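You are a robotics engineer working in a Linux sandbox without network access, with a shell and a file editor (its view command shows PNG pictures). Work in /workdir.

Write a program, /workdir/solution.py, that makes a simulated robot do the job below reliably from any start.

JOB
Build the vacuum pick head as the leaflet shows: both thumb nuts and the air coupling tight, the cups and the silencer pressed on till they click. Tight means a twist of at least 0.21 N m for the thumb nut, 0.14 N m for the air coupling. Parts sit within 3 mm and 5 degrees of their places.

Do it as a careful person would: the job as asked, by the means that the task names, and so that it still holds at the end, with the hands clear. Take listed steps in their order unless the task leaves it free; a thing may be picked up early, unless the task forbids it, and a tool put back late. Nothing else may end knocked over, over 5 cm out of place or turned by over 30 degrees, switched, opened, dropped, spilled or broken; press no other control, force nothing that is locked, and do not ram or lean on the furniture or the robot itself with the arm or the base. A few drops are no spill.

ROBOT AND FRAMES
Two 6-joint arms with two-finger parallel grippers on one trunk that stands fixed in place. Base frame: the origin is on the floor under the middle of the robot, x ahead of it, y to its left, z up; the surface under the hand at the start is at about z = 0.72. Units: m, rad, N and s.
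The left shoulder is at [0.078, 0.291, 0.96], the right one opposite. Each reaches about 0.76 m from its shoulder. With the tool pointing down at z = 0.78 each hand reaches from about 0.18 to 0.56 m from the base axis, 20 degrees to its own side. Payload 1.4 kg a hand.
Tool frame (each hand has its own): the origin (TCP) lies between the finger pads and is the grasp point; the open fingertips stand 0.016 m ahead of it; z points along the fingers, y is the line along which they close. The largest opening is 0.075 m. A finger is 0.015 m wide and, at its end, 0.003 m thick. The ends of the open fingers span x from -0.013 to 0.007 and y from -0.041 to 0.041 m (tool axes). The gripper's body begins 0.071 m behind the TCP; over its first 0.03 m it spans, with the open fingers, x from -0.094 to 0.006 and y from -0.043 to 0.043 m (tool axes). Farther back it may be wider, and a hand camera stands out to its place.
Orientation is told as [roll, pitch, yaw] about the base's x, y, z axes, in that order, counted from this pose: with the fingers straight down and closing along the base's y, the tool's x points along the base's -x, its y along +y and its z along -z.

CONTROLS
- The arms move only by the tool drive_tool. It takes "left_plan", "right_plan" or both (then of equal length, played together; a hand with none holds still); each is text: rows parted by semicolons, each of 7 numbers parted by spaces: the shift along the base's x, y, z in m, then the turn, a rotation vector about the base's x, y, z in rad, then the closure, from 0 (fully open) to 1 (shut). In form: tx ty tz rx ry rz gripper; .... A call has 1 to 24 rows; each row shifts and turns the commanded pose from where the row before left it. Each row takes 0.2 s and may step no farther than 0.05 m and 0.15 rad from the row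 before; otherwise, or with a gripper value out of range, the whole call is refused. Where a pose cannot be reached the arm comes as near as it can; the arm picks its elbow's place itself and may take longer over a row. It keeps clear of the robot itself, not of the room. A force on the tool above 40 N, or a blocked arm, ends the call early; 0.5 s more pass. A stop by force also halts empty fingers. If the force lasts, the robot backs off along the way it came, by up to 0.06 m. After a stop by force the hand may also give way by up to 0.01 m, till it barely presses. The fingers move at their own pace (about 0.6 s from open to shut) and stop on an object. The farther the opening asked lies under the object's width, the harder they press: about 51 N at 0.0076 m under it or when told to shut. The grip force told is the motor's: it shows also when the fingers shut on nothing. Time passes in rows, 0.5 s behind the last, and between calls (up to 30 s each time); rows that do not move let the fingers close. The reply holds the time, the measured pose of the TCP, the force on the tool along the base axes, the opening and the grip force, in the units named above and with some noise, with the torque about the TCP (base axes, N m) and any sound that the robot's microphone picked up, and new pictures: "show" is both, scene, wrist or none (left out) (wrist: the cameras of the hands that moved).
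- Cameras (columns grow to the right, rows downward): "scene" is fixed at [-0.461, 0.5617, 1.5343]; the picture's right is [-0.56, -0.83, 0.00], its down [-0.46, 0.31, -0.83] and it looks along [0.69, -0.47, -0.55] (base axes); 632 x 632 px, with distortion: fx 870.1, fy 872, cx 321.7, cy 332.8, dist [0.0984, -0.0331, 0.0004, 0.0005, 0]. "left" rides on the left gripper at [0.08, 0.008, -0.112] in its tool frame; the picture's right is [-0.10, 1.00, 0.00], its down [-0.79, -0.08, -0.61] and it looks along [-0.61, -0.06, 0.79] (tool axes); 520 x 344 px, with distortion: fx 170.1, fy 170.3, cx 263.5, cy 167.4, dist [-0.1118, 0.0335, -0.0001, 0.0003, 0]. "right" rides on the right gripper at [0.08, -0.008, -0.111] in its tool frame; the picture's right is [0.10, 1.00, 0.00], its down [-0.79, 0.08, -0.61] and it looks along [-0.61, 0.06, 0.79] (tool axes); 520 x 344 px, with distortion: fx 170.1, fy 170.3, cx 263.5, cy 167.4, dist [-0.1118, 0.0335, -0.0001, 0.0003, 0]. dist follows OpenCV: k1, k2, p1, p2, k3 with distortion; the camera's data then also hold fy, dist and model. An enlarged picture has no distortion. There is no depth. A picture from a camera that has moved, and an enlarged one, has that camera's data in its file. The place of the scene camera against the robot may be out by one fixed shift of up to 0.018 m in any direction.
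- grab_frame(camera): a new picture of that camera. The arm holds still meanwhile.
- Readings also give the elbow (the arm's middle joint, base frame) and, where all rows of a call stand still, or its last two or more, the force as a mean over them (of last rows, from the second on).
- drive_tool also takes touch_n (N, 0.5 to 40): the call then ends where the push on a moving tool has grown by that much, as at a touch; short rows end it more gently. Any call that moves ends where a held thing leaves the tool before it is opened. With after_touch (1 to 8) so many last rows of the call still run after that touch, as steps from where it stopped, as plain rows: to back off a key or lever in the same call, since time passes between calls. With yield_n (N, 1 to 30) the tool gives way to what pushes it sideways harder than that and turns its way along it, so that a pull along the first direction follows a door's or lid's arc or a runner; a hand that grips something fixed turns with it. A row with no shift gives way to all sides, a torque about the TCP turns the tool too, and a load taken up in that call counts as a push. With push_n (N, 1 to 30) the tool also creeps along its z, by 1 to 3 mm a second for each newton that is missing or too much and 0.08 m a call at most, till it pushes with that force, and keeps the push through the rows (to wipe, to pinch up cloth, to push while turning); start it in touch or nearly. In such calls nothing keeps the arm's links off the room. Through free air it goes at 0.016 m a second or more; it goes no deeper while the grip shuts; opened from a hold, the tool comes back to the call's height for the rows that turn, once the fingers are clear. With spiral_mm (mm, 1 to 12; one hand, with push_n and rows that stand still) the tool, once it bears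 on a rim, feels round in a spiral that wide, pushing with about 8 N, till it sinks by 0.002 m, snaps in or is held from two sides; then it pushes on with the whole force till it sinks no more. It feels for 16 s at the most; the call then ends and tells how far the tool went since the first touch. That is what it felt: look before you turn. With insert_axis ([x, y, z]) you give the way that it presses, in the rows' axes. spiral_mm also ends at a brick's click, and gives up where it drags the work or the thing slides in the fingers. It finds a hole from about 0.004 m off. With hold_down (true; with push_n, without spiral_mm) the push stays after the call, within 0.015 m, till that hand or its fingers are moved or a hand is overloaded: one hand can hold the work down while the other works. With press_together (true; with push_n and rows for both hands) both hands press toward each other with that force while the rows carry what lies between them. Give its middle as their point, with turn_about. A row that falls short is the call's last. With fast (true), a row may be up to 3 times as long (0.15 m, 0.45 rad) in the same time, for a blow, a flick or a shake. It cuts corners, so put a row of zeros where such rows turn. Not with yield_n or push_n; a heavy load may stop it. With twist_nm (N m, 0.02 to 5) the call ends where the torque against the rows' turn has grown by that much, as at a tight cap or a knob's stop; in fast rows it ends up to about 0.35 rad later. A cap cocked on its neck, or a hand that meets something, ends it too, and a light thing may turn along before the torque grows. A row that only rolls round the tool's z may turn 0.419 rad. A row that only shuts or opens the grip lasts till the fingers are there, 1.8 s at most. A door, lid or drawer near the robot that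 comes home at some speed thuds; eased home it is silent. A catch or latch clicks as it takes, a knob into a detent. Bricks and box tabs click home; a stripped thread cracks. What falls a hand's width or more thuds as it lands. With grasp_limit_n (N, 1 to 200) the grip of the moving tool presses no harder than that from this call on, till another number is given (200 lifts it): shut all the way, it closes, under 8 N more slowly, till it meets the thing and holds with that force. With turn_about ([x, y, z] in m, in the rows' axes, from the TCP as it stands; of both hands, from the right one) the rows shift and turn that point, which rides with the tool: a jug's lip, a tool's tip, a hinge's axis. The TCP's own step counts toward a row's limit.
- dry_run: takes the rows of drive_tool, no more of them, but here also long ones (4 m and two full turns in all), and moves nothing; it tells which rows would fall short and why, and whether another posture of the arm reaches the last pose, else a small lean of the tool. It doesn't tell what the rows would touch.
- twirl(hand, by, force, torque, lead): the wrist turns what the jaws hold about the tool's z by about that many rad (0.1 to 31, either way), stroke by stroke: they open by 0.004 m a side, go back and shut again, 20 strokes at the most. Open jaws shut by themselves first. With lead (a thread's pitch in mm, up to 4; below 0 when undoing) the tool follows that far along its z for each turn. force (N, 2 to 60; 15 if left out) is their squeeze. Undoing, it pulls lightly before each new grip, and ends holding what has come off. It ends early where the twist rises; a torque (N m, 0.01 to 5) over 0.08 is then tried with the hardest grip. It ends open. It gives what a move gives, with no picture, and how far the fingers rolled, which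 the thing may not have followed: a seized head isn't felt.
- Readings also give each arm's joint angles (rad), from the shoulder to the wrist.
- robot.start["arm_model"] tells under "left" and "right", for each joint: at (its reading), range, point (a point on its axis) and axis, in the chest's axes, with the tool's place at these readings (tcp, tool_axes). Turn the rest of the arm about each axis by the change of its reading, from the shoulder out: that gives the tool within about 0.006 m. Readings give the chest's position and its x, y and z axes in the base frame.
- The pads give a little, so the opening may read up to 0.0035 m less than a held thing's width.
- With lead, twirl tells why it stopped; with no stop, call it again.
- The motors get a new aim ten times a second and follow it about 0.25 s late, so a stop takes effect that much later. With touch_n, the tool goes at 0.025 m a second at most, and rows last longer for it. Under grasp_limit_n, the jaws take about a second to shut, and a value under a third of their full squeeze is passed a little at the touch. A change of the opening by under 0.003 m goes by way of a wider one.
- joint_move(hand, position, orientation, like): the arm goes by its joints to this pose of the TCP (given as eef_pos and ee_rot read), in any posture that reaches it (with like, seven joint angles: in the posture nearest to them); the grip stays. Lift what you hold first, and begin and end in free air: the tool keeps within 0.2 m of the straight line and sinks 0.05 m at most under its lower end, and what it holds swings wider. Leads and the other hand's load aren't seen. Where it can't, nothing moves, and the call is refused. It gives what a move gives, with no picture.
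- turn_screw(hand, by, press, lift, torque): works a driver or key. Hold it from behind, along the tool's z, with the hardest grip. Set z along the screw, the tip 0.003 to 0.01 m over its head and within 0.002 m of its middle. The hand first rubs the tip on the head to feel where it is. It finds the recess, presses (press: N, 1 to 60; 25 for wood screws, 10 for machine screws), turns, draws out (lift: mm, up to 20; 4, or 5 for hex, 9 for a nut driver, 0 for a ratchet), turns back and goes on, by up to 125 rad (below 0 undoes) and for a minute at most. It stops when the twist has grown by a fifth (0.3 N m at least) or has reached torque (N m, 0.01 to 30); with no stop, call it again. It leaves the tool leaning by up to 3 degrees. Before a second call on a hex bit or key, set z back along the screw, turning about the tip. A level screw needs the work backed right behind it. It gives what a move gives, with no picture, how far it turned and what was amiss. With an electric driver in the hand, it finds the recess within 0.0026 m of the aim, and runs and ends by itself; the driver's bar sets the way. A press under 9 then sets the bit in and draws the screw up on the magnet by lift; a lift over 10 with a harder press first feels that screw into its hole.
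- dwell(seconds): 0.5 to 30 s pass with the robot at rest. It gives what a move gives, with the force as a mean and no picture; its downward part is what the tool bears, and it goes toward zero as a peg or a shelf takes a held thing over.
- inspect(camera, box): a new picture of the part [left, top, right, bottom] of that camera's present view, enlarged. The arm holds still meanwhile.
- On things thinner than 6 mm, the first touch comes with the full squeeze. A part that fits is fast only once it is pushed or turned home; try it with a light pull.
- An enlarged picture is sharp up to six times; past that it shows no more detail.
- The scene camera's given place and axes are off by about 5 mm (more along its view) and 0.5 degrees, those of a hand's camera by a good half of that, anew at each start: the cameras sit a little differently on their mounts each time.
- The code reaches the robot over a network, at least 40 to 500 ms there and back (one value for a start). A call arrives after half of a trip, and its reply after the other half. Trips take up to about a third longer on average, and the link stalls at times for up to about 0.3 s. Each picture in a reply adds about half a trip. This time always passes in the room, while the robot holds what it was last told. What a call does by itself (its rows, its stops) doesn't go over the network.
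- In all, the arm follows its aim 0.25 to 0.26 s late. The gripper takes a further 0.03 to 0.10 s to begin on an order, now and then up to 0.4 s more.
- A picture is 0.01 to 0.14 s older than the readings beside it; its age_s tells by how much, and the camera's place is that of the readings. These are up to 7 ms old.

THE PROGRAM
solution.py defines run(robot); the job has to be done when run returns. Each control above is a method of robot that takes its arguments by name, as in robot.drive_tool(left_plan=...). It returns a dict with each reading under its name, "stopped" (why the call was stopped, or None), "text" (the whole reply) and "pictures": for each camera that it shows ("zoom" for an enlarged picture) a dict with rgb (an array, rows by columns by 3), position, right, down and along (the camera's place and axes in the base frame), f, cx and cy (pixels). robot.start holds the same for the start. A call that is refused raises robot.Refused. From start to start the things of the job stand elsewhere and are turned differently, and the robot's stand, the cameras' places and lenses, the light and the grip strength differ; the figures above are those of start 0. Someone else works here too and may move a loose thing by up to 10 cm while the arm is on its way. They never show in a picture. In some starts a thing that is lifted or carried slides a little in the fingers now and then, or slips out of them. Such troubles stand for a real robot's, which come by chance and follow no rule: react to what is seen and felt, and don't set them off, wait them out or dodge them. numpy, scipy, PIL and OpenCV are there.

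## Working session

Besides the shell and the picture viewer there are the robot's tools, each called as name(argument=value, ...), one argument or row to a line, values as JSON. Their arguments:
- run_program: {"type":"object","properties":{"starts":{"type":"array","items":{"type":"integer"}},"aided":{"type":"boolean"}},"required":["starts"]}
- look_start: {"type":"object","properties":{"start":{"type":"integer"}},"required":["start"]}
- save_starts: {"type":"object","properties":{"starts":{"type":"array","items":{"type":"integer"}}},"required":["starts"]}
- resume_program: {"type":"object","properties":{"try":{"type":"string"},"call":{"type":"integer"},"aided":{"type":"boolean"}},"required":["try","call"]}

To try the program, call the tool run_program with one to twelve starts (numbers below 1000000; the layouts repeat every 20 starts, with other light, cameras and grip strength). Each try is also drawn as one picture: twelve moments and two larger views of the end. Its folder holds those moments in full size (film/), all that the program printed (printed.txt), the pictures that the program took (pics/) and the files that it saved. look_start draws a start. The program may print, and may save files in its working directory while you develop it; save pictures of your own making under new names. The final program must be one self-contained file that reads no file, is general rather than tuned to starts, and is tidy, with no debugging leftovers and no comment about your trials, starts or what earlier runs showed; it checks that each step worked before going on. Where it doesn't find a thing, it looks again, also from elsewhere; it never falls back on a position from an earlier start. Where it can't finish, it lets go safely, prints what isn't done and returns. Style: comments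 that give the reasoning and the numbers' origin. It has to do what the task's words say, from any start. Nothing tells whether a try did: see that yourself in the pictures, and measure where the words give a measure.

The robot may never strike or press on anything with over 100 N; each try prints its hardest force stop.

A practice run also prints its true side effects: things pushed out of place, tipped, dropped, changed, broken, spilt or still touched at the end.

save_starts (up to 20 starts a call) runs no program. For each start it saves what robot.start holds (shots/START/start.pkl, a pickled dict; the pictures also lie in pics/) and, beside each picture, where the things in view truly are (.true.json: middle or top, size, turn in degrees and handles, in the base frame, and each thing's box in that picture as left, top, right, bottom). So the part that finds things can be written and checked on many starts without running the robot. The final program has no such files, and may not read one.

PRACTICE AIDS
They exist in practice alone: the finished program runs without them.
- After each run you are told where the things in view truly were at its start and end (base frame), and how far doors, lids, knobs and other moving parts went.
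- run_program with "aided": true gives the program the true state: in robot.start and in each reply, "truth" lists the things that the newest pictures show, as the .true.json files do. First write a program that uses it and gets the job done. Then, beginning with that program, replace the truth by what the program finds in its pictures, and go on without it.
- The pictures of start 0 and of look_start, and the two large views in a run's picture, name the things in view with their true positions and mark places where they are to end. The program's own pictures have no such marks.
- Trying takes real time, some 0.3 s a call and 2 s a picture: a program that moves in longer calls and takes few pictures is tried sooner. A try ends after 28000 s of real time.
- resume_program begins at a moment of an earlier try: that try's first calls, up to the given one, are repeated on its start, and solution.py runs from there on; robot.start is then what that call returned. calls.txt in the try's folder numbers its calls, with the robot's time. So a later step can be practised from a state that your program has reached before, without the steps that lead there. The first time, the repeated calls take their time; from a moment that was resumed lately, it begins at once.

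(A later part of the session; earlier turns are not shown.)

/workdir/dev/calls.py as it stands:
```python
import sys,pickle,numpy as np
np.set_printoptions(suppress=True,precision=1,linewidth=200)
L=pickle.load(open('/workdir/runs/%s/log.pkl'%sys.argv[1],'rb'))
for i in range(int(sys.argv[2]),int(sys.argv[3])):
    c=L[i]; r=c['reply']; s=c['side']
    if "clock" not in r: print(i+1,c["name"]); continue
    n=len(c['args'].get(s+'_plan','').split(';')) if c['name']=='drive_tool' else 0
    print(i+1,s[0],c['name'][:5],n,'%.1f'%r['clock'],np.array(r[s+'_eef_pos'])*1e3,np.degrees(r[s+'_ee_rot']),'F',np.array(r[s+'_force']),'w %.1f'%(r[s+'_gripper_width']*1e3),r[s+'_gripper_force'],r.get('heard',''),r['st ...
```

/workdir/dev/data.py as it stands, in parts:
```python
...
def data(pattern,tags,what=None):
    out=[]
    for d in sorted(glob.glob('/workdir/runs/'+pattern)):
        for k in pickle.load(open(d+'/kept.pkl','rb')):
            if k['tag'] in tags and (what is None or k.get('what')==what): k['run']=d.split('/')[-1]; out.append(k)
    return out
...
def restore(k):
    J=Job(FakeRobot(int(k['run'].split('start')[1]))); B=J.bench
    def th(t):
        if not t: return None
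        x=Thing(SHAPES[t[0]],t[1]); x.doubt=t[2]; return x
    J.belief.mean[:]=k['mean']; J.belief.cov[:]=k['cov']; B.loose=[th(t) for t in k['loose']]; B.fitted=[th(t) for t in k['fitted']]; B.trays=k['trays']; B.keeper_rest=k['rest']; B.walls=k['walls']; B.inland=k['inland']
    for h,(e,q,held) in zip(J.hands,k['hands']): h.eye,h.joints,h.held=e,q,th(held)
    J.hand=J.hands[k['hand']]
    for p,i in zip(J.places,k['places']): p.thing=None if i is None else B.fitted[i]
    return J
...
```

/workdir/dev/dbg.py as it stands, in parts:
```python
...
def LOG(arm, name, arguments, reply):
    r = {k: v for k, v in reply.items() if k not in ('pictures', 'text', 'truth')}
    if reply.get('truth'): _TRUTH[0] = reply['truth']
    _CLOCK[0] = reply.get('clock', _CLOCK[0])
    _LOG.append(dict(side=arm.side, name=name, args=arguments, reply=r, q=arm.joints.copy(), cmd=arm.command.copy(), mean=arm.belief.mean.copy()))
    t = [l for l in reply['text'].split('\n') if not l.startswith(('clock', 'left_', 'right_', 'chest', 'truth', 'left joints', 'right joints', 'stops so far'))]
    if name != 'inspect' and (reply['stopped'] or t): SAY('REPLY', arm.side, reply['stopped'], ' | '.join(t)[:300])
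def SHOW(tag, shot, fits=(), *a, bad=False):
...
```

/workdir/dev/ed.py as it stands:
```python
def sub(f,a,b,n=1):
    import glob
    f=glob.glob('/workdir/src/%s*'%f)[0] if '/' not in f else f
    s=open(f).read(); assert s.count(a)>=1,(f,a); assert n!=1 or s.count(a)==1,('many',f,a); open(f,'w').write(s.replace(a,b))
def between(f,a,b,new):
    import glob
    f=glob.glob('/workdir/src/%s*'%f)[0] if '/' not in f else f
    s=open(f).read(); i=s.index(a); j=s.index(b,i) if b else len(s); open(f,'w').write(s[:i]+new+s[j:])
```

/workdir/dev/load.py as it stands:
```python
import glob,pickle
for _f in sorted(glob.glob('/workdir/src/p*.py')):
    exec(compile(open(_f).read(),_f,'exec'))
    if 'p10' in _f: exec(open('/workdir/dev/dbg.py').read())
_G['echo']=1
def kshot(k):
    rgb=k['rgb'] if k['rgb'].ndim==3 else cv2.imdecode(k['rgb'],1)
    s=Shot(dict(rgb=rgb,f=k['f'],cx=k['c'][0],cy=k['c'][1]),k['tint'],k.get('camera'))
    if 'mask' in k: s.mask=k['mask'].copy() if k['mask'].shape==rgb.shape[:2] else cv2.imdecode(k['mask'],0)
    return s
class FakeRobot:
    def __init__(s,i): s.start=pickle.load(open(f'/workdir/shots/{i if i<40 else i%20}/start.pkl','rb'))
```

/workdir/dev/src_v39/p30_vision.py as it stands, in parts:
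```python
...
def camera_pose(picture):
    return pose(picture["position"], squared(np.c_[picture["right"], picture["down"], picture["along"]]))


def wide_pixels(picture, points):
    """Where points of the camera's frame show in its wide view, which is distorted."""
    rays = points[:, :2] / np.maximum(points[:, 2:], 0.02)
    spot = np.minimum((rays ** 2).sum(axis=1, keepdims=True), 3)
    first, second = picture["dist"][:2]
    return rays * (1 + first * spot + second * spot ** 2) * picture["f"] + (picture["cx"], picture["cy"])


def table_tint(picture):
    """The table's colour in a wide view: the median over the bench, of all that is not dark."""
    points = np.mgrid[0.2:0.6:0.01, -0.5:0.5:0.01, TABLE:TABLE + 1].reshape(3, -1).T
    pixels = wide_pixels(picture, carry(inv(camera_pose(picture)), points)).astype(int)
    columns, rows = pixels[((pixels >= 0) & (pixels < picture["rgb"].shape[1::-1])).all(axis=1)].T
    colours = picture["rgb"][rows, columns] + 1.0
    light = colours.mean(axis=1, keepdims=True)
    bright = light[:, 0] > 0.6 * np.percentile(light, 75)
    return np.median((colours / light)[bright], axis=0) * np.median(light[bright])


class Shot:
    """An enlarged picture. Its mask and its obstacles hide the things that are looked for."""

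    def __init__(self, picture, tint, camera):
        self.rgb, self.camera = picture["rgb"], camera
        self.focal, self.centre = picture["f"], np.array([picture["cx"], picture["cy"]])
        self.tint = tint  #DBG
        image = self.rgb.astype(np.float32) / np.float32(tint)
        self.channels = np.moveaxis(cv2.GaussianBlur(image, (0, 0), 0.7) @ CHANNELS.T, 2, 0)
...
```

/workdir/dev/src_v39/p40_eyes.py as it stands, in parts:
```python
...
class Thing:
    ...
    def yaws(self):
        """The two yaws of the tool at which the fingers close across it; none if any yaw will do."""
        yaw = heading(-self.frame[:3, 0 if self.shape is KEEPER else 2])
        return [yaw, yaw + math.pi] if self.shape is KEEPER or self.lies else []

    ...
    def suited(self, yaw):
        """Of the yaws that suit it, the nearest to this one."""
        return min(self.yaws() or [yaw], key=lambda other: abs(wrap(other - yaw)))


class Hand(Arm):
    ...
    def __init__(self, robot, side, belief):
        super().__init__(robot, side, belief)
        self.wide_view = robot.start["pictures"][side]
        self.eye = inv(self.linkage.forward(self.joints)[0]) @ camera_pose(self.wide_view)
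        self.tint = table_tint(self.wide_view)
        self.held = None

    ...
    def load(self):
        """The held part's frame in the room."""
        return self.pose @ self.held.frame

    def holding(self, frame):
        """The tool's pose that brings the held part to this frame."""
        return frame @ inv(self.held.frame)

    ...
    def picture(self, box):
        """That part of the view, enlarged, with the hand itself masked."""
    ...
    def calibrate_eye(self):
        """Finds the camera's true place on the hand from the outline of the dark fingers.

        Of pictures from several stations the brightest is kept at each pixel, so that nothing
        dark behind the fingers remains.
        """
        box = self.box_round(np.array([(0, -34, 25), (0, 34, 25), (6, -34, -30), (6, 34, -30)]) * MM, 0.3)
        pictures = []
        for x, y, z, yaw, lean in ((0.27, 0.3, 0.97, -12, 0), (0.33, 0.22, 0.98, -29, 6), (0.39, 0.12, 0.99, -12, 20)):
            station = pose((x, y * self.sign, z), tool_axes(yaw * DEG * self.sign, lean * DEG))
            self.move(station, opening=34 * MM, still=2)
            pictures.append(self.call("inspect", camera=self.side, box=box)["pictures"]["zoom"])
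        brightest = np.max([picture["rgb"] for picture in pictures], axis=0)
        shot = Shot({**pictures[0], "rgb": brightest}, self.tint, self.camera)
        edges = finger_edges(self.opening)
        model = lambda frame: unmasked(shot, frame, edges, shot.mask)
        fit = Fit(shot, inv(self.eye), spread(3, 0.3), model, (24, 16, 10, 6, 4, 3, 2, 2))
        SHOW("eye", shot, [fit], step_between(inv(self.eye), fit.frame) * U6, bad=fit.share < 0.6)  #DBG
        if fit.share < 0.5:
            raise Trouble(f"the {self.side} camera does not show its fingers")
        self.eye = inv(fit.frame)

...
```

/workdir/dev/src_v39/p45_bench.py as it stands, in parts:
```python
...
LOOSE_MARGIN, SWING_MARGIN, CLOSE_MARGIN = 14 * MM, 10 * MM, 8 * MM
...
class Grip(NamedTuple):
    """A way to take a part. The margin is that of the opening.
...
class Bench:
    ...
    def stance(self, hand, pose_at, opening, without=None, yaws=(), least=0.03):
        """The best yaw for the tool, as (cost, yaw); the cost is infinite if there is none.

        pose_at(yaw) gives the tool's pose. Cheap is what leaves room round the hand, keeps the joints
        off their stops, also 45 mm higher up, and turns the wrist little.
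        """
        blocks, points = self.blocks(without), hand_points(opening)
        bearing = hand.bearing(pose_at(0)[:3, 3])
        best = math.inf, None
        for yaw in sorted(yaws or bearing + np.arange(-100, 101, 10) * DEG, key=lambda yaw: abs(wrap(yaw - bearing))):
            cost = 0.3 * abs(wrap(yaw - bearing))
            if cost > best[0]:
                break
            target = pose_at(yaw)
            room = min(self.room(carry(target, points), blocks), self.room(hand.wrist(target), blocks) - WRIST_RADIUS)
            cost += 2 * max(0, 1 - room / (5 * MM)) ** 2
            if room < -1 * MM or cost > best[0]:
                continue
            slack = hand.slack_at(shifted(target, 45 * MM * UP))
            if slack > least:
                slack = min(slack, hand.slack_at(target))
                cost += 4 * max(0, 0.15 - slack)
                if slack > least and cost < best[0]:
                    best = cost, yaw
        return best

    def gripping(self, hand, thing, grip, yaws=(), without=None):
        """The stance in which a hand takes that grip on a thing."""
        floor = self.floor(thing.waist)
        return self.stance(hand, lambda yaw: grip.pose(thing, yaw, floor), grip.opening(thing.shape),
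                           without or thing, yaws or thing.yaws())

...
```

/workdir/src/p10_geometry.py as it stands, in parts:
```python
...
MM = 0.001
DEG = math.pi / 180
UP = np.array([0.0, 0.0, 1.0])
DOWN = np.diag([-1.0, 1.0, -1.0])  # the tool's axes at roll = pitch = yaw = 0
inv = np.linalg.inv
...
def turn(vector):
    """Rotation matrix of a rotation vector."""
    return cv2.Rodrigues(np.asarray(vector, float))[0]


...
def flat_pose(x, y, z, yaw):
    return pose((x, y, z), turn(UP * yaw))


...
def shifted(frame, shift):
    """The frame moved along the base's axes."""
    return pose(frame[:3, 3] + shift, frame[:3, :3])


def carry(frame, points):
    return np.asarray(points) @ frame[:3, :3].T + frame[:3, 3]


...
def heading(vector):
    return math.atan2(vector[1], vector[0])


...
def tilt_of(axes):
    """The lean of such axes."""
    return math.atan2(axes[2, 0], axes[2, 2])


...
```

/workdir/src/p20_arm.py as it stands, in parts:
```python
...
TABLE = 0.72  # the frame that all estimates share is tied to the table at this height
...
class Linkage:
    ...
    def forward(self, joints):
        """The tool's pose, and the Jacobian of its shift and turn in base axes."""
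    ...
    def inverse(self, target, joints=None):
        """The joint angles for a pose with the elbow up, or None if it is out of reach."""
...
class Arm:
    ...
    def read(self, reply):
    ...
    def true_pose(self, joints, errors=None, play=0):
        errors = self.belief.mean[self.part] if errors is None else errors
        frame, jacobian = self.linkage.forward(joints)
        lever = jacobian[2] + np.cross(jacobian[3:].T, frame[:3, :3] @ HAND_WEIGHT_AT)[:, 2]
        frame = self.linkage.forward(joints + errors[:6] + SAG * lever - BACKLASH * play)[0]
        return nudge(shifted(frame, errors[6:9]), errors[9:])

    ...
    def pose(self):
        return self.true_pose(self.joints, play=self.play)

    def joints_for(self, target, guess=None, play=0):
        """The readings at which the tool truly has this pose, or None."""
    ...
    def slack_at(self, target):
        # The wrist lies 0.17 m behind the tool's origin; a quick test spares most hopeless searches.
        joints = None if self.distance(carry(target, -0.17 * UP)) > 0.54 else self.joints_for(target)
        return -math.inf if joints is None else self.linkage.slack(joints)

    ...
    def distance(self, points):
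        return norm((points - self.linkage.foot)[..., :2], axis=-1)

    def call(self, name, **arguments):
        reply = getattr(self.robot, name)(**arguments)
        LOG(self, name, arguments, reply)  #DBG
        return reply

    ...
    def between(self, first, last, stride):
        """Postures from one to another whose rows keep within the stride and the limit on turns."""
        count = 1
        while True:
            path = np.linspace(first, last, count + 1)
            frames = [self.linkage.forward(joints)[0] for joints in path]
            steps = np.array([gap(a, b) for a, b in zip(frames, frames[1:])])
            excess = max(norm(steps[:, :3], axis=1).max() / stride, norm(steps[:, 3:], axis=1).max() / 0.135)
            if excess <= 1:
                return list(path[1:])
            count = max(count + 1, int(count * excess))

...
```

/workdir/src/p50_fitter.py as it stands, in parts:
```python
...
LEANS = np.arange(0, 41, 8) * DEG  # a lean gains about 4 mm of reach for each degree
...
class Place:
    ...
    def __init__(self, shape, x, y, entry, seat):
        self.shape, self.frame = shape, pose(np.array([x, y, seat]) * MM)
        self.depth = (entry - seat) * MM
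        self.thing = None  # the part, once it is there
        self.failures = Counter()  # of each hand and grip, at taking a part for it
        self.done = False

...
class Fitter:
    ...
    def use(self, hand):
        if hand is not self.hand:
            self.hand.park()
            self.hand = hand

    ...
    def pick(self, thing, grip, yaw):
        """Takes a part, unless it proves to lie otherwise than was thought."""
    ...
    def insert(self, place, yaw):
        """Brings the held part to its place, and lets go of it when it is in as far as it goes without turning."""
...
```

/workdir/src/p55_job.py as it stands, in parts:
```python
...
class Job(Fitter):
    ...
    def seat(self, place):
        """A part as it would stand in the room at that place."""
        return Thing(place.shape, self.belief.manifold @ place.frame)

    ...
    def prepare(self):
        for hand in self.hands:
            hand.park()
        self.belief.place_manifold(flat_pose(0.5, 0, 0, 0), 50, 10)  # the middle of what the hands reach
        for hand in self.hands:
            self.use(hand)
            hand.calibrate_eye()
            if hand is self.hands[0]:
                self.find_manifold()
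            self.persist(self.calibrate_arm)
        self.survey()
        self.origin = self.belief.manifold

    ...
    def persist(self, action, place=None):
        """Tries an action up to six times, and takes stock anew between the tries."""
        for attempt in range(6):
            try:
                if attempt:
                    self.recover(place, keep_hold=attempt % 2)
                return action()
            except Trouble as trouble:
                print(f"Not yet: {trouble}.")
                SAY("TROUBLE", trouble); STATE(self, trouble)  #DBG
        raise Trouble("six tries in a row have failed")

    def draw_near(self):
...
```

```bash
cd /workdir && python3 - <<'E'
import sys; sys.path.insert(0,'dev')
from ed import *
between('p30','def table_tint','class Shot','''def table_tint(picture):
    """The table's colour in a wide view of the middle of the bench.

    Of all that is not dark, paper and metal are colder than the table, and only a few parts warmer.
    """
    points = np.mgrid[0.36:0.58:0.005, -0.35:0.35:0.005, TABLE:TABLE + 1].reshape(3, -1).T
    pixels = wide_pixels(picture, carry(inv(camera_pose(picture)), points)).astype(int)
    columns, rows = pixels[((pixels >= 0) & (pixels < picture["rgb"].shape[1::-1])).all(axis=1)].T
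    colours = picture["rgb"][rows, columns] + 1.0
    light = colours.mean(axis=1)
    hues = colours / light[:, None]
    bright, warmth = light > 0.6 * np.percentile(light, 75), hues[:, 0] - hues[:, 2]
    bare = bright & (np.abs(warmth - np.percentile(warmth[bright], 65)) < 0.05)
    return np.median(hues[bare], axis=0) * np.median(light[bare])


''')
sub('p40','''        self.tint = table_tint(self.wide_view)
''','''        self.tint = None  # the table's colour, as this camera shows it
''')
sub('p40','''        brightest = np.max(''','''        self.tint = table_tint(self.call("grab_frame", camera=self.side)["pictures"][self.side])
        brightest = np.max(''')
E
sed -i "s/if name != 'inspect' and/if name not in ('inspect', 'grab_frame') and/" dev/dbg.py
sed -i "s/J=Job(FakeRobot(int(k\['run'\].split('start')\[1\]))); B=J.bench/J=Job(FakeRobot(int(k['run'].split('start')[1]))); B=J.bench/" dev/data.py
python3 dev/calls.py 043_start69 314 324;  python3 dev/calls.py 043_start69 476 490; grep -n "pulled\|^\[4[78]" runs/043_start69/trace.txt | cut -c1-250
cat > dev/n31.py <<'E'
exec(open('/workdir/dev/data.py').read())
k=data('043_start69',('state',))[1]; J=restore(k); h=J.hand; place=J.places[6]; seat=J.seat(place)
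print(k['why'],h.held.frame, h.joints, h.linkage.low,h.linkage.high)
for lift in (26,18,10,0,-22):
    t=h.holding(flat_pose(*(seat.frame[:3,3]+UP*(place.depth+lift*MM)),seat.suited(heading(h.load[:3,0]))))
    q=h.joints_for(t); print(lift,tilt_of(t[:3,:3]@DOWN)/DEG,q,h.slack_at(t),h.distance(carry(t,-.17*UP)))
for hand in J.hands:
  for lean in LEANS:
    print(hand.side,lean/DEG,[(round(c,2),y and round(y/DEG),y and round(hand.slack_at(shifted(Grip(lean).pose(seat,y),45*MM*UP)),3)) for c,y in [J.bench.gripping(hand,seat,Grip(lean,CLOSE_MARGIN),[e]) for e in seat.yaws()]])
E
python3 dev/n31.py
```

```text
315 l drive 2 469.0 [359.   92.1 813.4] [  0.4 -15.4 -77.6] F [ 1.3 -1.3 -3. ] w 29.4 50.7  
316 l dwell 0 470.3 [358.9  92.1 813.2] [  0.4 -15.4 -77.6] F [ 0.7 -0.3 -2.3] w 29.4 50.5  
317 inspect
318 l drive 11 473.8 [533.1  13.5 840.5] [  2.9 -18.9 -72.7] F [-8.6  4.4 -0.7] w 29.4 51.1  
319 l dwell 0 475.1 [525.9  18.  834.7] [  1.5 -17.3 -72.2] F [-10.2   5.   -2. ] w 29.4 50.6  
320 l dwell 0 476.3 [526.1  17.5 835.2] [  1.5 -17.4 -72.2] F [-10.1   6.2  -2.2] w 29.4 50.7  
321 inspect
322 inspect
323 l drive 1 478.2 [525.2  18.4 831.5] [  1.1 -16.9 -72.1] F [-4.9  2.  -2.6] w 29.4 50.8  
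324 l drive 4 479.9 [523.   19.8 872.2] [  4.3 -19.9 -73.3] F [ 7.7 -4.3  1.6] w 29.4 50.5  
477 inspect
478 l drive 11 683.1 [522.7  20.  823. ] [  1.  -17.2 -72.3] F [ 4.3 -1.7 -2.1] w 29.4 51.0  
479 l dwell 0 684.3 [522.1  20.4 821.6] [  0.8 -17.1 -72.2] F [-7.6  3.8 -3. ] w 29.3 51.1  
480 inspect
481 inspect
482 l drive 1 686.4 [527.   18.6 817. ] [  0.8 -15.5 -71.8] F [-3.8  2.4  0.5] w 29.3 51.1  
483 l drive 1 687.4 [531.2  14.6 827.6] [  2.3 -16.8 -72.3] F [ 2.4 -0.9 -2.9] w 29.3 51.1  
484 l drive 1 688.6 [525.4  17.9 822.1] [  1.2 -15.5 -72. ] F [ 1.4 -2.1 -2.2] w 29.3 50.8  stopped in row 1 (left hand): the force on the tool passed its limit at 40 N (the readings are from after the stop); the commanded pose is now the measured one
485 l drive 1 689.6 [520.2  21.2 814.1] [  0.  -14.3 -71.7] F [-1.7  0.7 -1.3] w 29.3 51.0  
486 l drive 4 691.3 [512.4  26.9 848.1] [  2.4 -16.8 -72.2] F [11.  -6.6 -0.6] w 29.3 50.5  
487 l drive 10 694.1 [368.3  87.2 775.2] [  1.2 -15.3 -77.8] F [ 0.1 -0.1  0.7] w 29.3 50.9  
488 l dwell 0 695.4 [368.4  87.2 775.4] [  1.2 -15.3 -77.8] F [ 0.7 -0.8 -0.7] w 29.3 50.7  
489 inspect
490 l drive 3 697.2 [368.4  85.8 767.1] [  1.1 -14.2 -78.3] F [-0.4 -0.7  1.7] w 29.3 50.5  
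17:[96 156s] pulled [-24.   0.   0.] [-17.6  -2.2   2.7  -1.4  -3.3  -0. ]
20:[111 180s] pulled [-24.   -4.2   0. ] [-18.2  -5.4   0.5   0.9  -3.3  -0.3]
148:[472 674s] grip [-1.3  0.7  0.1]
149:[477 680s] load 266/0.99 keeper [-0.7  0.2 -0.3  1.3  0.1 -0.2] 
150:[480 684s] load 225/0.97 keeper [ 0.4  0.   0.7  0.1 -2.4  0.2] 
151:[481 684s] man 180/1.00 0.00 [ 1.8  0.3 -0.4  0.1 -0.  -0. ] 
152:[484 689s] REPLY left stopped in row 1 (left hand): the force on the tool passed its limit at 40 N (the readings are from after the stop); the commanded pose is now the measured one stopped in row 1 (left hand): the force on the tool passed its l
153:[484 689s] TROUBLE the left hand was stopped: stopped in row 1 (left hand): the force on the tool passed its limit at 40 N (the readings are from after the stop); the commanded pose is now the measured one
154:[489 695s] load 211/0.93 keeper [ 0.6  0.1  0.6 -0.  -1.5  0.2] 
the left hand cannot reach [0.52 0.03 0.82] [[-0.97 -0.   -0.22 -0.03]
 [ 0.    1.   -0.02  0.  ]
 [ 0.22 -0.02 -0.97  0.03]
 [ 0.    0.    0.    1.  ]] [ 0.54  1.21  0.49  1.19  1.39 -0.69] [-2.58 -1.54  0.03 -1.54  0.03 -2.06] [3.02 2.06 3.05 1.54 3.11 2.06]
26 12.943292817858817 None -inf 0.5070553487012682
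18 12.943292817858817 None -inf 0.5070553487012682
10 12.943292817858817 None -inf 0.5070553487012682
0 12.943292817858817 None -inf 0.5070553487012682
-22 12.943292817858817 [ 0.55  1.36  0.41  1.16  1.42 -0.68] -0.021751511945627827 0.5070553487012682
right 0.0 [(inf, None, None), (inf, None, None)]
right 8.0 [(inf, None, None), (inf, None, None)]
right 16.0 [(inf, None, None), (inf, None, None)]
right 24.0 [(inf, None, None), (inf, None, None)]
right 32.0 [(inf, None, None), (inf, None, None)]
right 40.0 [(inf, None, None), (inf, None, None)]
left 0.0 [(inf, None, None), (inf, None, None)]
left 8.0 [(inf, None, None), (inf, None, None)]
left 16.0 [(inf, None, None), (np.float64(0.42), 288, np.float64(0.094))]
left 24.0 [(inf, None, None), (0.19, 288, np.float64(0.331))]
left 32.0 [(inf, None, None), (0.18, 288, np.float64(0.473))]
left 40.0 [(inf, None, None), (0.17, 288, np.float64(0.582))]
```

```bash
cd /workdir && for d in runs/04[23]_start*; do echo -n "${d: -2} "; grep -A8 "plan the keeper" $d/trace.txt | head -9 | grep -o "plan the keeper at +0 mm along the manifold [a-z]* [0-9.]*\|lean [0-9.]*\|load .* keeper .*" | sed 's/plan the keeper at +0 mm along the manifold//; s/  */ /g; s/keeper//' | tr '\n' ' '; echo; done | cut -c1-220
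```

```text
40  right 1.16 lean 0.00 load 198/0.99  [ 0.035 -0.283 -0.113 -0.243 0.063 0.005]  load 202/1.00  [-0.145 0.033 -0.057 -0.121 -0.046 -0.029]  
41  left 2.58 lean 32.00 load 305/0.95  [-0.02 -0.033 -0.122 0.162 -0.034 -0.069]  load 301/0.94  [ 0.066 -0.106 -0.1 -0.048 0.008 -0.008]  load 299/0.94  [-0.004 -0.023 -0.1 -0.054 0.044 -0. ]  
42  left 1.18 lean 0.00 load 183/0.99  [ 0.273 -0.119 0.006 0.506 0.081 -0.03 ]  load 186/1.00  [-0.095 0.029 -0.008 0.132 -0.155 0.054]  
43  left 1.38 lean 0.00 load 188/0.95  [-0.2 0. -0.5 1.2 -0.4 0. ]  load 199/0.99  [-0.042 0.085 -0.126 0.243 -0.489 0.039]  
46  right 1.44 lean 0.00 load 196/1.00  [ 1.1 -0.2 0.1 -0.3 0.1 0.1]  load 197/1.00  [-0.024 0.023 -0.056 -0.03 -0.005 0.004]  
47  left 1.96 lean 8.00 load 213/1.00  [ 0.068 0.021 -0.117 0.597 -0.113 0.011]  load 213/1.00  [ 0.035 -0.018 -0.022 0.151 -0.052 0.044]  
49  left 1.72 lean 16.00 load 279/1.00  [ 0.778 0.056 -0.009 0.385 0.097 -0.078]  load 278/1.00  [ 0.07 -0.073 0.071 0.228 -0.371 -0.018]  
50  right 2.39 lean 32.00 load 288/0.93  [ 0.404 -0.124 0.231 -0.208 0.066 0.28 ]  load 271/0.87  [ 0.102 -0.044 -0.113 0.076 0.013 -0.044]  load 257/0.83  [ 0.065 0.03 -0.073 0.075 0.017 0.008]  
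51  left 2.24 lean 16.00 load 246/0.99  [-0.437 0.05 -0.18 0.444 -0.109 0.016]  load 253/1.00  [-0.023 -0.093 0. 0.148 -0.002 -0.035]  
52  right 2.82 lean 32.00 load 299/0.92  [ 0.253 -0.233 -0.572 0.012 -0.154 0.084]  load 298/0.90  [ 0.137 0.164 -0.146 0.015 -0.008 0.065]  load 290/0.89  [-0.063 -0.056 -0.012 -0.123 0.056 -0. ]  
54  right 1.44 lean 0.00 load 194/0.99  [-0.794 -0.241 0.038 -0.266 0.237 -0.201]  
58  left 1.28 lean 0.00 load 193/0.96  [-0.6 0.1 -2.2 1.5 0.1 0.1]  load 203/1.00  [ 0.229 -0.054 -0.591 0.217 -0.329 -0.012]  
60  right 1.16 lean 0.00 load 195/0.98  [ 0.052 -0.306 -0.028 -0.081 0.033 0.019]  load 197/1.00  [-0.119 0.072 0.002 -0.06 0.018 0.002]  
61  left 2.58 lean 32.00 load 318/0.96  [ 0.438 0.074 -0.013 0.152 -0.027 0.056]  load 312/0.94  [ 0.059 0.007 -0.046 -0.11 0.004 0.009]  load 306/0.92  [-0.066 -0.001 0.008 -0.058 0.04 -0.008]  
62  left 1.16 lean 0.00 load 200/1.00  [ 0.465 -0.056 0.094 0.433 0.036 -0.202]  load 200/1.00  [-0.031 -0.031 -0.083 0.149 -0.003 -0.01 ]  
63  left 1.32 lean 0.00 load 206/1.00  [ 0.54 -0.079 -0.189 0.746 -0.061 -0.134]  load 199/1.00  [-0.078 0.049 -0.035 0.184 -0.049 0.041]  
64  right 1.40 lean 0.00 load 183/0.92  [-0.152 -0.322 -0.41 -0.866 -0.101 -0.01 ]  load 202/0.97  [-0.1 -0.2 -3.7 -3. -0. -0.1]  
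65  right 1.17 lean 0.00 load 197/0.98  [-0.269 -0.225 -0.111 -0.358 -0.07 -0.116]  load 199/0.99  [-0.111 -0.067 -0.046 -0.17 -0.076 -0.041]  
66  right 1.47 lean 0.00 load 195/0.98  [ 0.086 -0.305 0.07 -0.525 0.124 0.014]  load 194/0.99  [ 0.004 0.127 -0.057 -0.041 -0.1 0.056]  
67  right 2.02 lean 16.00 load 288/1.00  [ 0.235 -0.256 -0.002 -0.533 -0.057 -0.249]  load 292/1.00  [-0.001 0.054 -0.056 -0.187 0.017 0.004]  
68  left 1.82 lean 16.00 load 284/1.00  [-0.301 0.074 -0.188 0.419 -0.014 -0.004]  load 288/1.00  [ 0.014 -0.055 0.015 0.023 -0.009 -0.032]  
69  left 1.85 lean 16.00 load 265/0.99  [-0.419 0.124 0.072 0.752 -0.076 -0.047]  load 222/0.93  [ 0.8 -0.1 0.8 0.1 -2.6 0. ]  load 229/0.95  [-0.004 -0.053 0.273 0.086 -0.088 -0.044]  
70  right 2.37 lean 32.00 load 287/0.91  [ 0.099 -0.54 0.167 0.08 -0.08 -0.213]  load 286/0.92  [ 0.073 0.07 -0.074 -0.008 0.016 0.011]  
71  right 3.96 lean 40.00 load 295/0.89  [ 0.612 0.05 0.218 -0.172 -0.037 0.288]  load 306/0.91  [ 0.104 0.094 -0.073 0.012 0.027 0.026]  
```

```bash
cd /workdir && cat > dev/n32.py <<'E'
exec(open('/workdir/dev/data.py').read())
k=data('043_start69',('state',))[1]; J=restore(k); h=J.hand
L=pickle.load(open('/workdir/runs/043_start69/log.pkl','rb'))
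np.set_printoptions(precision=3)
for i in (317,477,481,482,483):
    c=L[i]; q=L[i-1]['cmd']; f=h.linkage.forward(q)[0]; print(i+1,'from',q,'true q',L[i-1]['q'])
    for r in c['args']['left_plan'].split(';'):
        v=np.array(r.split(),float); f=pose(f[:3,3]+v[:3],turn(v[3:6])@f[:3,:3]); qq=h.linkage.inverse(f,q); q=q if qq is None else qq
        t=h.true_pose(q)@h.held.frame
        print('   ',q,f[:3,3],carry(t,[(-.141,0,0),(.141,0,0)])[:,2])
    print('  end',c['q'])
E
python3 dev/n32.py
```

```text
318 from [ 0.61   0.445  1.933  0.536  1.393 -0.726] true q [ 0.607  0.458  1.938  0.542  1.394 -0.729]
    [ 0.612  0.386  1.878  0.651  1.393 -0.725] [0.361 0.088 0.85 ] [0.825 0.833]
    [ 0.611  0.34   1.809  0.769  1.393 -0.727] [0.361 0.088 0.881] [0.857 0.865]
    [ 0.598  0.421  1.694  0.792  1.392 -0.725] [0.384 0.078 0.882] [0.856 0.866]
    [ 0.586  0.504  1.57   0.821  1.392 -0.721] [0.408 0.068 0.882] [0.854 0.867]
    [ 0.575  0.592  1.434  0.858  1.391 -0.716] [0.432 0.058 0.882] [0.853 0.867]
    [ 0.565  0.686  1.281  0.905  1.391 -0.71 ] [0.455 0.048 0.882] [0.852 0.868]
    [ 0.557  0.79   1.103  0.966  1.392 -0.703] [0.479 0.037 0.883] [0.85  0.869]
    [ 0.549  0.916  0.879  1.051  1.392 -0.695] [0.503 0.027 0.883] [0.849 0.87 ]
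    [ 0.542  1.112  0.509  1.212  1.393 -0.686] [0.526 0.017 0.883] [0.847 0.87 ]
    [ 0.542  1.149  0.537  1.176  1.393 -0.686] [0.526 0.017 0.857] [0.824 0.841]
    [ 0.542  1.202  0.531  1.157  1.394 -0.687] [0.526 0.017 0.831] [0.8   0.812]
  end [ 0.607  0.458  1.938  0.542  1.394 -0.729]
478 from [ 0.598  0.446  1.944  0.516  1.389 -0.745] true q [ 0.594  0.469  1.942  0.523  1.392 -0.753]
    [ 0.6    0.383  1.889  0.638  1.39  -0.744] [0.364 0.091 0.849] [0.823 0.833]
    [ 0.599  0.334  1.816  0.762  1.389 -0.746] [0.364 0.092 0.882] [0.856 0.866]
    [ 0.587  0.413  1.704  0.783  1.388 -0.741] [0.387 0.081 0.882] [0.855 0.867]
    [ 0.577  0.494  1.583  0.81   1.387 -0.735] [0.41  0.071 0.883] [0.854 0.869]
    [ 0.567  0.579  1.451  0.845  1.386 -0.727] [0.433 0.06  0.883] [0.853 0.87 ]
    [ 0.559  0.67   1.303  0.888  1.385 -0.719] [0.456 0.05  0.884] [0.852 0.871]
    [ 0.552  0.771  1.132  0.945  1.384 -0.709] [0.479 0.039 0.884] [0.85  0.873]
    [ 0.545  0.89   0.921  1.023  1.384 -0.699] [0.502 0.029 0.884] [0.849 0.874]
    [ 0.539  1.062  0.601  1.157  1.384 -0.689] [0.526 0.018 0.885] [0.847 0.875]
    [ 0.538  1.103  0.625  1.121  1.384 -0.689] [0.526 0.018 0.858] [0.822 0.844]
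    [ 0.538  1.159  0.62   1.099  1.385 -0.69 ] [0.526 0.018 0.831] [0.798 0.814]
  end [ 0.594  0.469  1.942  0.523  1.392 -0.753]
482 from [ 0.538  1.159  0.62   1.099  1.385 -0.69 ] true q [ 0.539  1.178  0.615  1.111  1.386 -0.697]
    [ 0.545  1.302  0.342  1.248  1.41  -0.682] [0.531 0.015 0.829] [0.798 0.807]
  end [ 0.539  1.178  0.615  1.111  1.386 -0.697]
483 from [ 0.538  1.159  0.62   1.099  1.385 -0.69 ] true q [ 0.539  1.178  0.615  1.111  1.386 -0.697]
    [ 0.542  1.15   0.628  1.094  1.389 -0.689] [0.526 0.017 0.833] [0.8   0.816]
  end [ 0.543  1.347  0.291  1.286  1.407 -0.691]
484 from [ 0.545  1.302  0.342  1.248  1.41  -0.682] true q [ 0.543  1.347  0.291  1.286  1.407 -0.691]
    [ 0.548  1.299  0.354  1.247  1.41  -0.681] [0.528 0.015 0.827] [0.798 0.804]
  end [ 0.546  1.318  0.316  1.258  1.412 -0.689]
```

```bash
cd /workdir && python3 - <<'E'
import sys; sys.path.insert(0,'dev')
from ed import *
sub('p20','''        """Postures from one to another whose rows keep within the stride and the limit on turns."""
        count = 1
''','''        """Postures from one to another whose rows keep within the stride and the limit on turns.

        A nearly straight elbow has to move far for a short step, and shakes the arm unless it goes slowly.
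        """
        count = 1 + int(5 * abs(last[2] - first[2]) / max(min(first[2], last[2]), 0.3))
''')
sub('p45','cost += 4 * max(0, 0.15 - slack)','cost += 4 * max(0, 0.2 - slack)')
sub('p50','''        self.failures = Counter()  # of each hand and grip, at taking a part for it
''','''        self.tried = None  # the hand and the grip that last took a part for it
        self.failures = Counter()  # of each such pair
''')
sub('p55','''                try:
                    self.use(hand)
                    return self.pick(thing, grip, yaw)
                except Trouble:
                    place.failures[hand, grip] += 1
                    raise
''','''                place.tried = hand, grip
                self.use(hand)
                return self.pick(thing, grip, yaw)
''')
sub('p55','''                print(f"Not yet: {trouble}.")
''','''                print(f"Not yet: {trouble}.")
                if place:
                    place.failures[place.tried] += 1
''')
E
ls runs/043_start68/film | tail -3; sed -n '/^\[499/,/^\[550/p' runs/043_start68/trace.txt | cut -c1-200
```

```text
09_1342s.png
10_1806s.png
11_2211s.png
[499 913s] REPLY right stopped in row 17 (right hand): the held thing left the tool; the commanded pose is now the measured one heard: thud | stopped in row 17 (right hand): the held thing left the to
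[499 913s] TROUBLE the nut has slipped out of the right hand
[505 919s] man 655/0.90 0.03 [ 0.724  0.631 -0.219 -0.231 -0.013  0.02 ] 
[508 925s] man 266/0.84 0.00 [-0.8 -1.4  0.6  0.1 -0.3 -0.1] 
[508 925s] seat 15/0.14 nut [-0.2 -0.1 -1.4  0.2 -0.6 -0. ] PIC
[549 996s] lying 128/0.62 nut 0.53 [ 0.637 -0.094  0.735] [-0.1  1.   0.2] ['nut'] PIC
[549 996s] clutter 0.19 [0.498 0.176 0.73 ]
[559 1027s] lying 116/0.56 nut 0.38 [0.51  0.162 0.73 ] [ 0.1  0.9 -0.4] ['nut'] PIC
[559 1027s] lying 54/0.32 nut 0.38 [0.51  0.162 0.73 ] [ 0.1  0.9 -0.4] ['nut'] PIC
[559 1027s] lying 24/0.27 nut 0.38 [0.51  0.162 0.73 ] [ 0.1  0.9 -0.4] ['nut'] PIC
[559 1027s] clutter 0.17 [0.436 0.094 0.73 ]
[568 1072s] lying 95/0.52 nut 0.37 [0.438 0.074 0.737] [-0.111 -0.898  0.425] ['nut'] PIC
[568 1072s] lying 73/0.40 nut 0.37 [0.438 0.074 0.737] [-0.111 -0.898  0.425] ['nut'] PIC
[568 1072s] lying 23/0.61 nut 0.37 [0.438 0.074 0.737] [-0.111 -0.898  0.425] ['nut'] PIC
[568 1072s] clutter 0.17 [ 0.512 -0.066  0.73 ]
[578 1121s] lying 117/0.72 nut 0.59 [ 0.507 -0.055  0.743] [-1.   0.1  0.2] ['nut'] PIC
[578 1121s] lying 9/0.35 nut 0.59 [ 0.507 -0.055  0.743] [-1.   0.1  0.2] ['nut'] PIC
[578 1121s] lying 9/0.38 nut 0.59 [ 0.507 -0.055  0.743] [-1.   0.1  0.2] ['nut'] PIC
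[578 1121s] stock stem:0 keeper:0 nut:1 cup:6 coupling:1 silencer:1 least 0.49 lying [('nut', array([ 0.51, -0.06,  0.74]), array([-0.98,  0.12,  0.19]))]
[578 1121s] rake [ 0.507 -0.056  0.757] [29.  -7.8  0. ] 78.70 8.00 0.99
[582 1160s] TROUBLE the right hand cannot reach [ 0.54 -0.07  0.77]
[589 1168s] man 649/0.89 0.03 [-0.038 -0.404 -0.116 -0.337  0.108  0.134] 
[592 1174s] man 271/0.88 0.00 [ 0.138 -0.67   0.257  0.196 -0.233 -0.266] 
[592 1174s] seat 12/0.12 nut [-0.3 -0.2 -2.4  0.5 -0.7 -0. ] PIC
[640 1257s] lying 89/0.67 nut 0.38 [ 0.507 -0.024  0.732] [-0.9  0.1  0.3] ['nut'] PIC
[640 1257s] lying 0/0.00 nut 0.38 [ 0.507 -0.024  0.732] [-0.9  0.1  0.3] ['nut'] PIC
[640 1257s] lying 0/0.00 nut 0.38 [ 0.507 -0.024  0.732] [-0.9  0.1  0.3] ['nut'] PIC
[640 1257s] clutter 0.17 [0.438 0.096 0.73 ]
[650 1307s] lying 143/0.70 nut 0.36 [0.448 0.081 0.731] [ 0.1  0.9 -0.4] ['nut'] PIC
[650 1307s] lying 49/0.23 nut 0.36 [0.448 0.081 0.731] [ 0.1  0.9 -0.4] ['nut'] PIC
[650 1307s] lying 16/0.18 nut 0.36 [0.448 0.081 0.731] [ 0.1  0.9 -0.4] ['nut'] PIC
[650 1307s] clutter 0.15 [0.496 0.17  0.73 ]
[659 1355s] lying 13/0.34 nut 0.26 [0.494 0.141 0.737] [ 0.9 -0.1  0.4] ['nut'] PIC
[659 1355s] lying 84/0.58 nut 0.26 [0.494 0.141 0.737] [ 0.9 -0.1  0.4] ['nut'] PIC
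[659 1355s] lying 59/0.43 nut 0.26 [0.494 0.141 0.737] [ 0.9 -0.1  0.4] ['nut'] PIC
[659 1355s] clutter 0.12 [0.476 0.058 0.764]
[668 1400s] lying 142/0.70 nut 0.47 [0.478 0.045 0.774] [-1.   0.1 -0. ] ['nut'] PIC
[668 1400s] lying 49/0.47 nut 0.47 [0.478 0.045 0.774] [-1.   0.1 -0. ] ['nut'] PIC
[668 1400s] lying 41/0.39 nut 0.47 [0.478 0.045 0.774] [-1.   0.1 -0. ] ['nut'] PIC
[668 1400s] clutter 0.09 [0.474 0.032 0.764]
[677 1448s] lying 144/0.71 nut 0.45 [0.471 0.032 0.778] [-1.   0.1  0. ] ['nut'] PIC
[677 1448s] lying 38/0.37 nut 0.45 [0.471 0.032 0.778] [-1.   0.1  0. ] ['nut'] PIC
[677 1448s] lying 39/0.38 nut 0.45 [0.471 0.032 0.778] [-1.   0.1  0. ] ['nut'] PIC
[677 1448s] clutter 0.09 [0.534 0.11  0.73 ]
[686 1494s] lying 38/0.38 nut -0.62 [0.518 0.107 0.749] [-0.863  0.119 -0.49 ] ['nut'] PIC
[686 1494s] lying 51/0.96 nut -0.62 [0.518 0.107 0.749] [-0.863  0.119 -0.49 ] ['nut'] PIC
[686 1494s] lying 0/0.00 nut -0.62 [0.518 0.107 0.749] [-0.863  0.119 -0.49 ] ['nut'] PIC
[686 1494s] clutter 0.09 [0.468 0.094 0.73 ]
[695 1535s] lying 85/0.49 nut 0.42 [0.479 0.084 0.748] [-1.   0.1 -0.2] ['nut'] PIC
[695 1535s] lying 52/0.50 nut 0.42 [0.479 0.084 0.748] [-1.   0.1 -0.2] ['nut'] PIC
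[695 1535s] lying 101/0.44 nut 0.42 [0.479 0.084 0.748] [-1.   0.1 -0.2] ['nut'] PIC
[695 1535s] stock stem:0 keeper:0 nut:0 cup:6 coupling:1 silencer:1 least 0.53 lying []
[695 1535s] TROUBLE no nut is found within reach
[701 1573s] man 736/0.99 0.03 [-1.   0.6  0.6  0.   0.1  0.5] 
[705 1584s] man 283/0.88 0.00 [ 0.3  1.8  0.2  0.1 -0.1 -0.5] 
[705 1584s] seat 14/0.13 nut [-0.   0.   5.6 -0.1 -0.2  0. ] PIC
[745 1652s] lying 107/0.41 nut 0.39 [0.686 0.217 0.735] [ 0.1  1.  -0.2] ['nut'] PIC
[745 1652s] clutter 0.17 [ 0.478 -0.122  0.776]
[755 1679s] lying 140/0.68 nut 0.39 [ 0.494 -0.098  0.782] [-1.   0.1 -0. ] ['nut'] PIC
[755 1679s] lying 12/0.12 nut 0.39 [ 0.494 -0.098  0.782] [-1.   0.1 -0. ] ['nut'] PIC
[755 1679s] lying 20/0.19 nut 0.39 [ 0.494 -0.098  0.782] [-1.   0.1 -0. ] ['nut'] PIC
[755 1679s] clutter 0.12 [0.442 0.094 0.73 ]
[765 1727s] lying 144/0.70 nut 0.39 [0.464 0.079 0.727] [ 0.1  0.9 -0.4] ['nut'] PIC
[765 1727s] lying 42/0.23 nut 0.39 [0.464 0.079 0.727] [ 0.1  0.9 -0.4] ['nut'] PIC
[765 1727s] lying 24/0.32 nut 0.39 [0.464 0.079 0.727] [ 0.1  0.9 -0.4] ['nut'] PIC
[765 1727s] clutter 0.11 [0.496 0.168 0.73 ]
[774 1774s] lying 83/0.36 nut 0.27 [0.517 0.154 0.736] [-0.497 -0.837  0.229] ['nut'] PIC
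[774 1774s] lying 13/0.48 nut 0.27 [0.517 0.154 0.736] [-0.497 -0.837  0.229] ['nut'] PIC
[774 1774s] lying 0/0.00 nut 0.27 [0.517 0.154 0.736] [-0.497 -0.837  0.229] ['nut'] PIC
[774 1774s] clutter 0.08 [0.468 0.092 0.73 ]
[783 1818s] lying 116/0.76 nut 0.39 [0.453 0.071 0.741] [-0.113 -0.891  0.441] ['nut'] PIC
[783 1818s] lying 12/0.60 nut 0.39 [0.453 0.071 0.741] [-0.113 -0.891  0.441] ['nut'] PIC
[783 1818s] lying 7/0.33 nut 0.39 [0.453 0.071 0.741] [-0.113 -0.891  0.441] ['nut'] PIC
[783 1818s] clutter 0.07 [ 0.442 -0.022  0.764]
[793 1868s] lying 16/0.16 nut 0.44 [ 0.455 -0.047  0.763] [ 0.9 -0.1  0.4] ['nut'] PIC
[793 1868s] lying 120/0.49 nut 0.44 [ 0.455 -0.047  0.763] [ 0.9 -0.1  0.4] ['nut'] PIC
[793 1868s] lying 102/0.57 nut 0.44 [ 0.455 -0.047  0.763] [ 0.9 -0.1  0.4] ['nut'] PIC
[793 1868s] clutter 0.06 [0.53 0.13 0.73]
[803 1919s] lying 127/0.65 nut 0.55 [0.518 0.153 0.751] [-0.1 -1.   0.3] ['nut'] PIC
[803 1919s] lying 18/0.62 nut 0.55 [0.518 0.153 0.751] [-0.1 -1.   0.3] ['nut'] PIC
[803 1919s] lying 10/0.83 nut 0.55 [0.518 0.153 0.751] [-0.1 -1.   0.3] ['nut'] PIC
[803 1919s] stock stem:0 keeper:0 nut:0 cup:6 coupling:1 silencer:1 least 0.60 lying []
[803 1919s] TROUBLE no nut is found within reach
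[809 1951s] man 733/1.00 0.03 [ 0.7  1.9  0.5 -0.1 -0.  -0. ] 
[813 1962s] man 288/0.89 0.00 [-0.788  0.819  0.231  0.055  0.006 -0.073] 
[813 1962s] seat 10/0.10 nut [ 0.1  0.1  3.4 -0.2  0.4  0. ] PIC
[854 2034s] lying 157/0.60 nut 0.52 [ 0.636 -0.111  0.731] [-0.1 -0.9 -0.3] ['nut'] PIC
[854 2034s] clutter 0.20 [0.498 0.176 0.73 ]
[865 2065s] lying 94/0.52 nut 0.52 [0.506 0.16  0.745] [-0.115 -0.89   0.441] ['nut'] PIC
[865 2065s] lying 23/0.40 nut 0.52 [0.506 0.16  0.745] [-0.115 -0.89   0.441] ['nut'] PIC
[865 2065s] lying 24/0.46 nut 0.52 [0.506 0.16  0.745] [-0.115 -0.89   0.441] ['nut'] PIC
[865 2065s] clutter 0.18 [ 0.51  -0.066  0.73 ]
[875 2113s] lying 113/0.72 nut 0.60 [ 0.506 -0.056  0.74 ] [-1.   0.1  0.2] ['nut'] PIC
[875 2113s] lying 9/0.50 nut 0.60 [ 0.506 -0.056  0.74 ] [-1.   0.1  0.2] ['nut'] PIC
[875 2113s] lying 8/0.44 nut 0.60 [ 0.506 -0.056  0.74 ] [-1.   0.1  0.2] ['nut'] PIC
[875 2113s] stock stem:0 keeper:0 nut:1 cup:6 coupling:1 silencer:1 least 0.50 lying [('nut', array([ 0.51, -0.06,  0.74]), array([-0.98,  0.12,  0.17]))]
[875 2113s] rake [ 0.505 -0.057  0.754] [29.  -7.8  0. ] -61.38 0.00 2.69
[880 2152s] raked [ 17.9  -9.6 -11.7  -0.6   2.4   0.8] [-3.3 -0.9  1.2]
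[893 2174s] lying 127/0.67 nut 0.53 [ 0.506 -0.054  0.744] [-1.   0.1  0.2] ['nut'] PIC
[893 2174s] lying 9/0.35 nut 0.53 [ 0.506 -0.054  0.744] [-1.   0.1  0.2] ['nut'] PIC
[893 2174s] lying 13/0.52 nut 0.53 [ 0.506 -0.054  0.744] [-1.   0.1  0.2] ['nut'] PIC
[893 2174s] TROUBLE no nut is found within reach
[896 2211s] cpu 653.56
```

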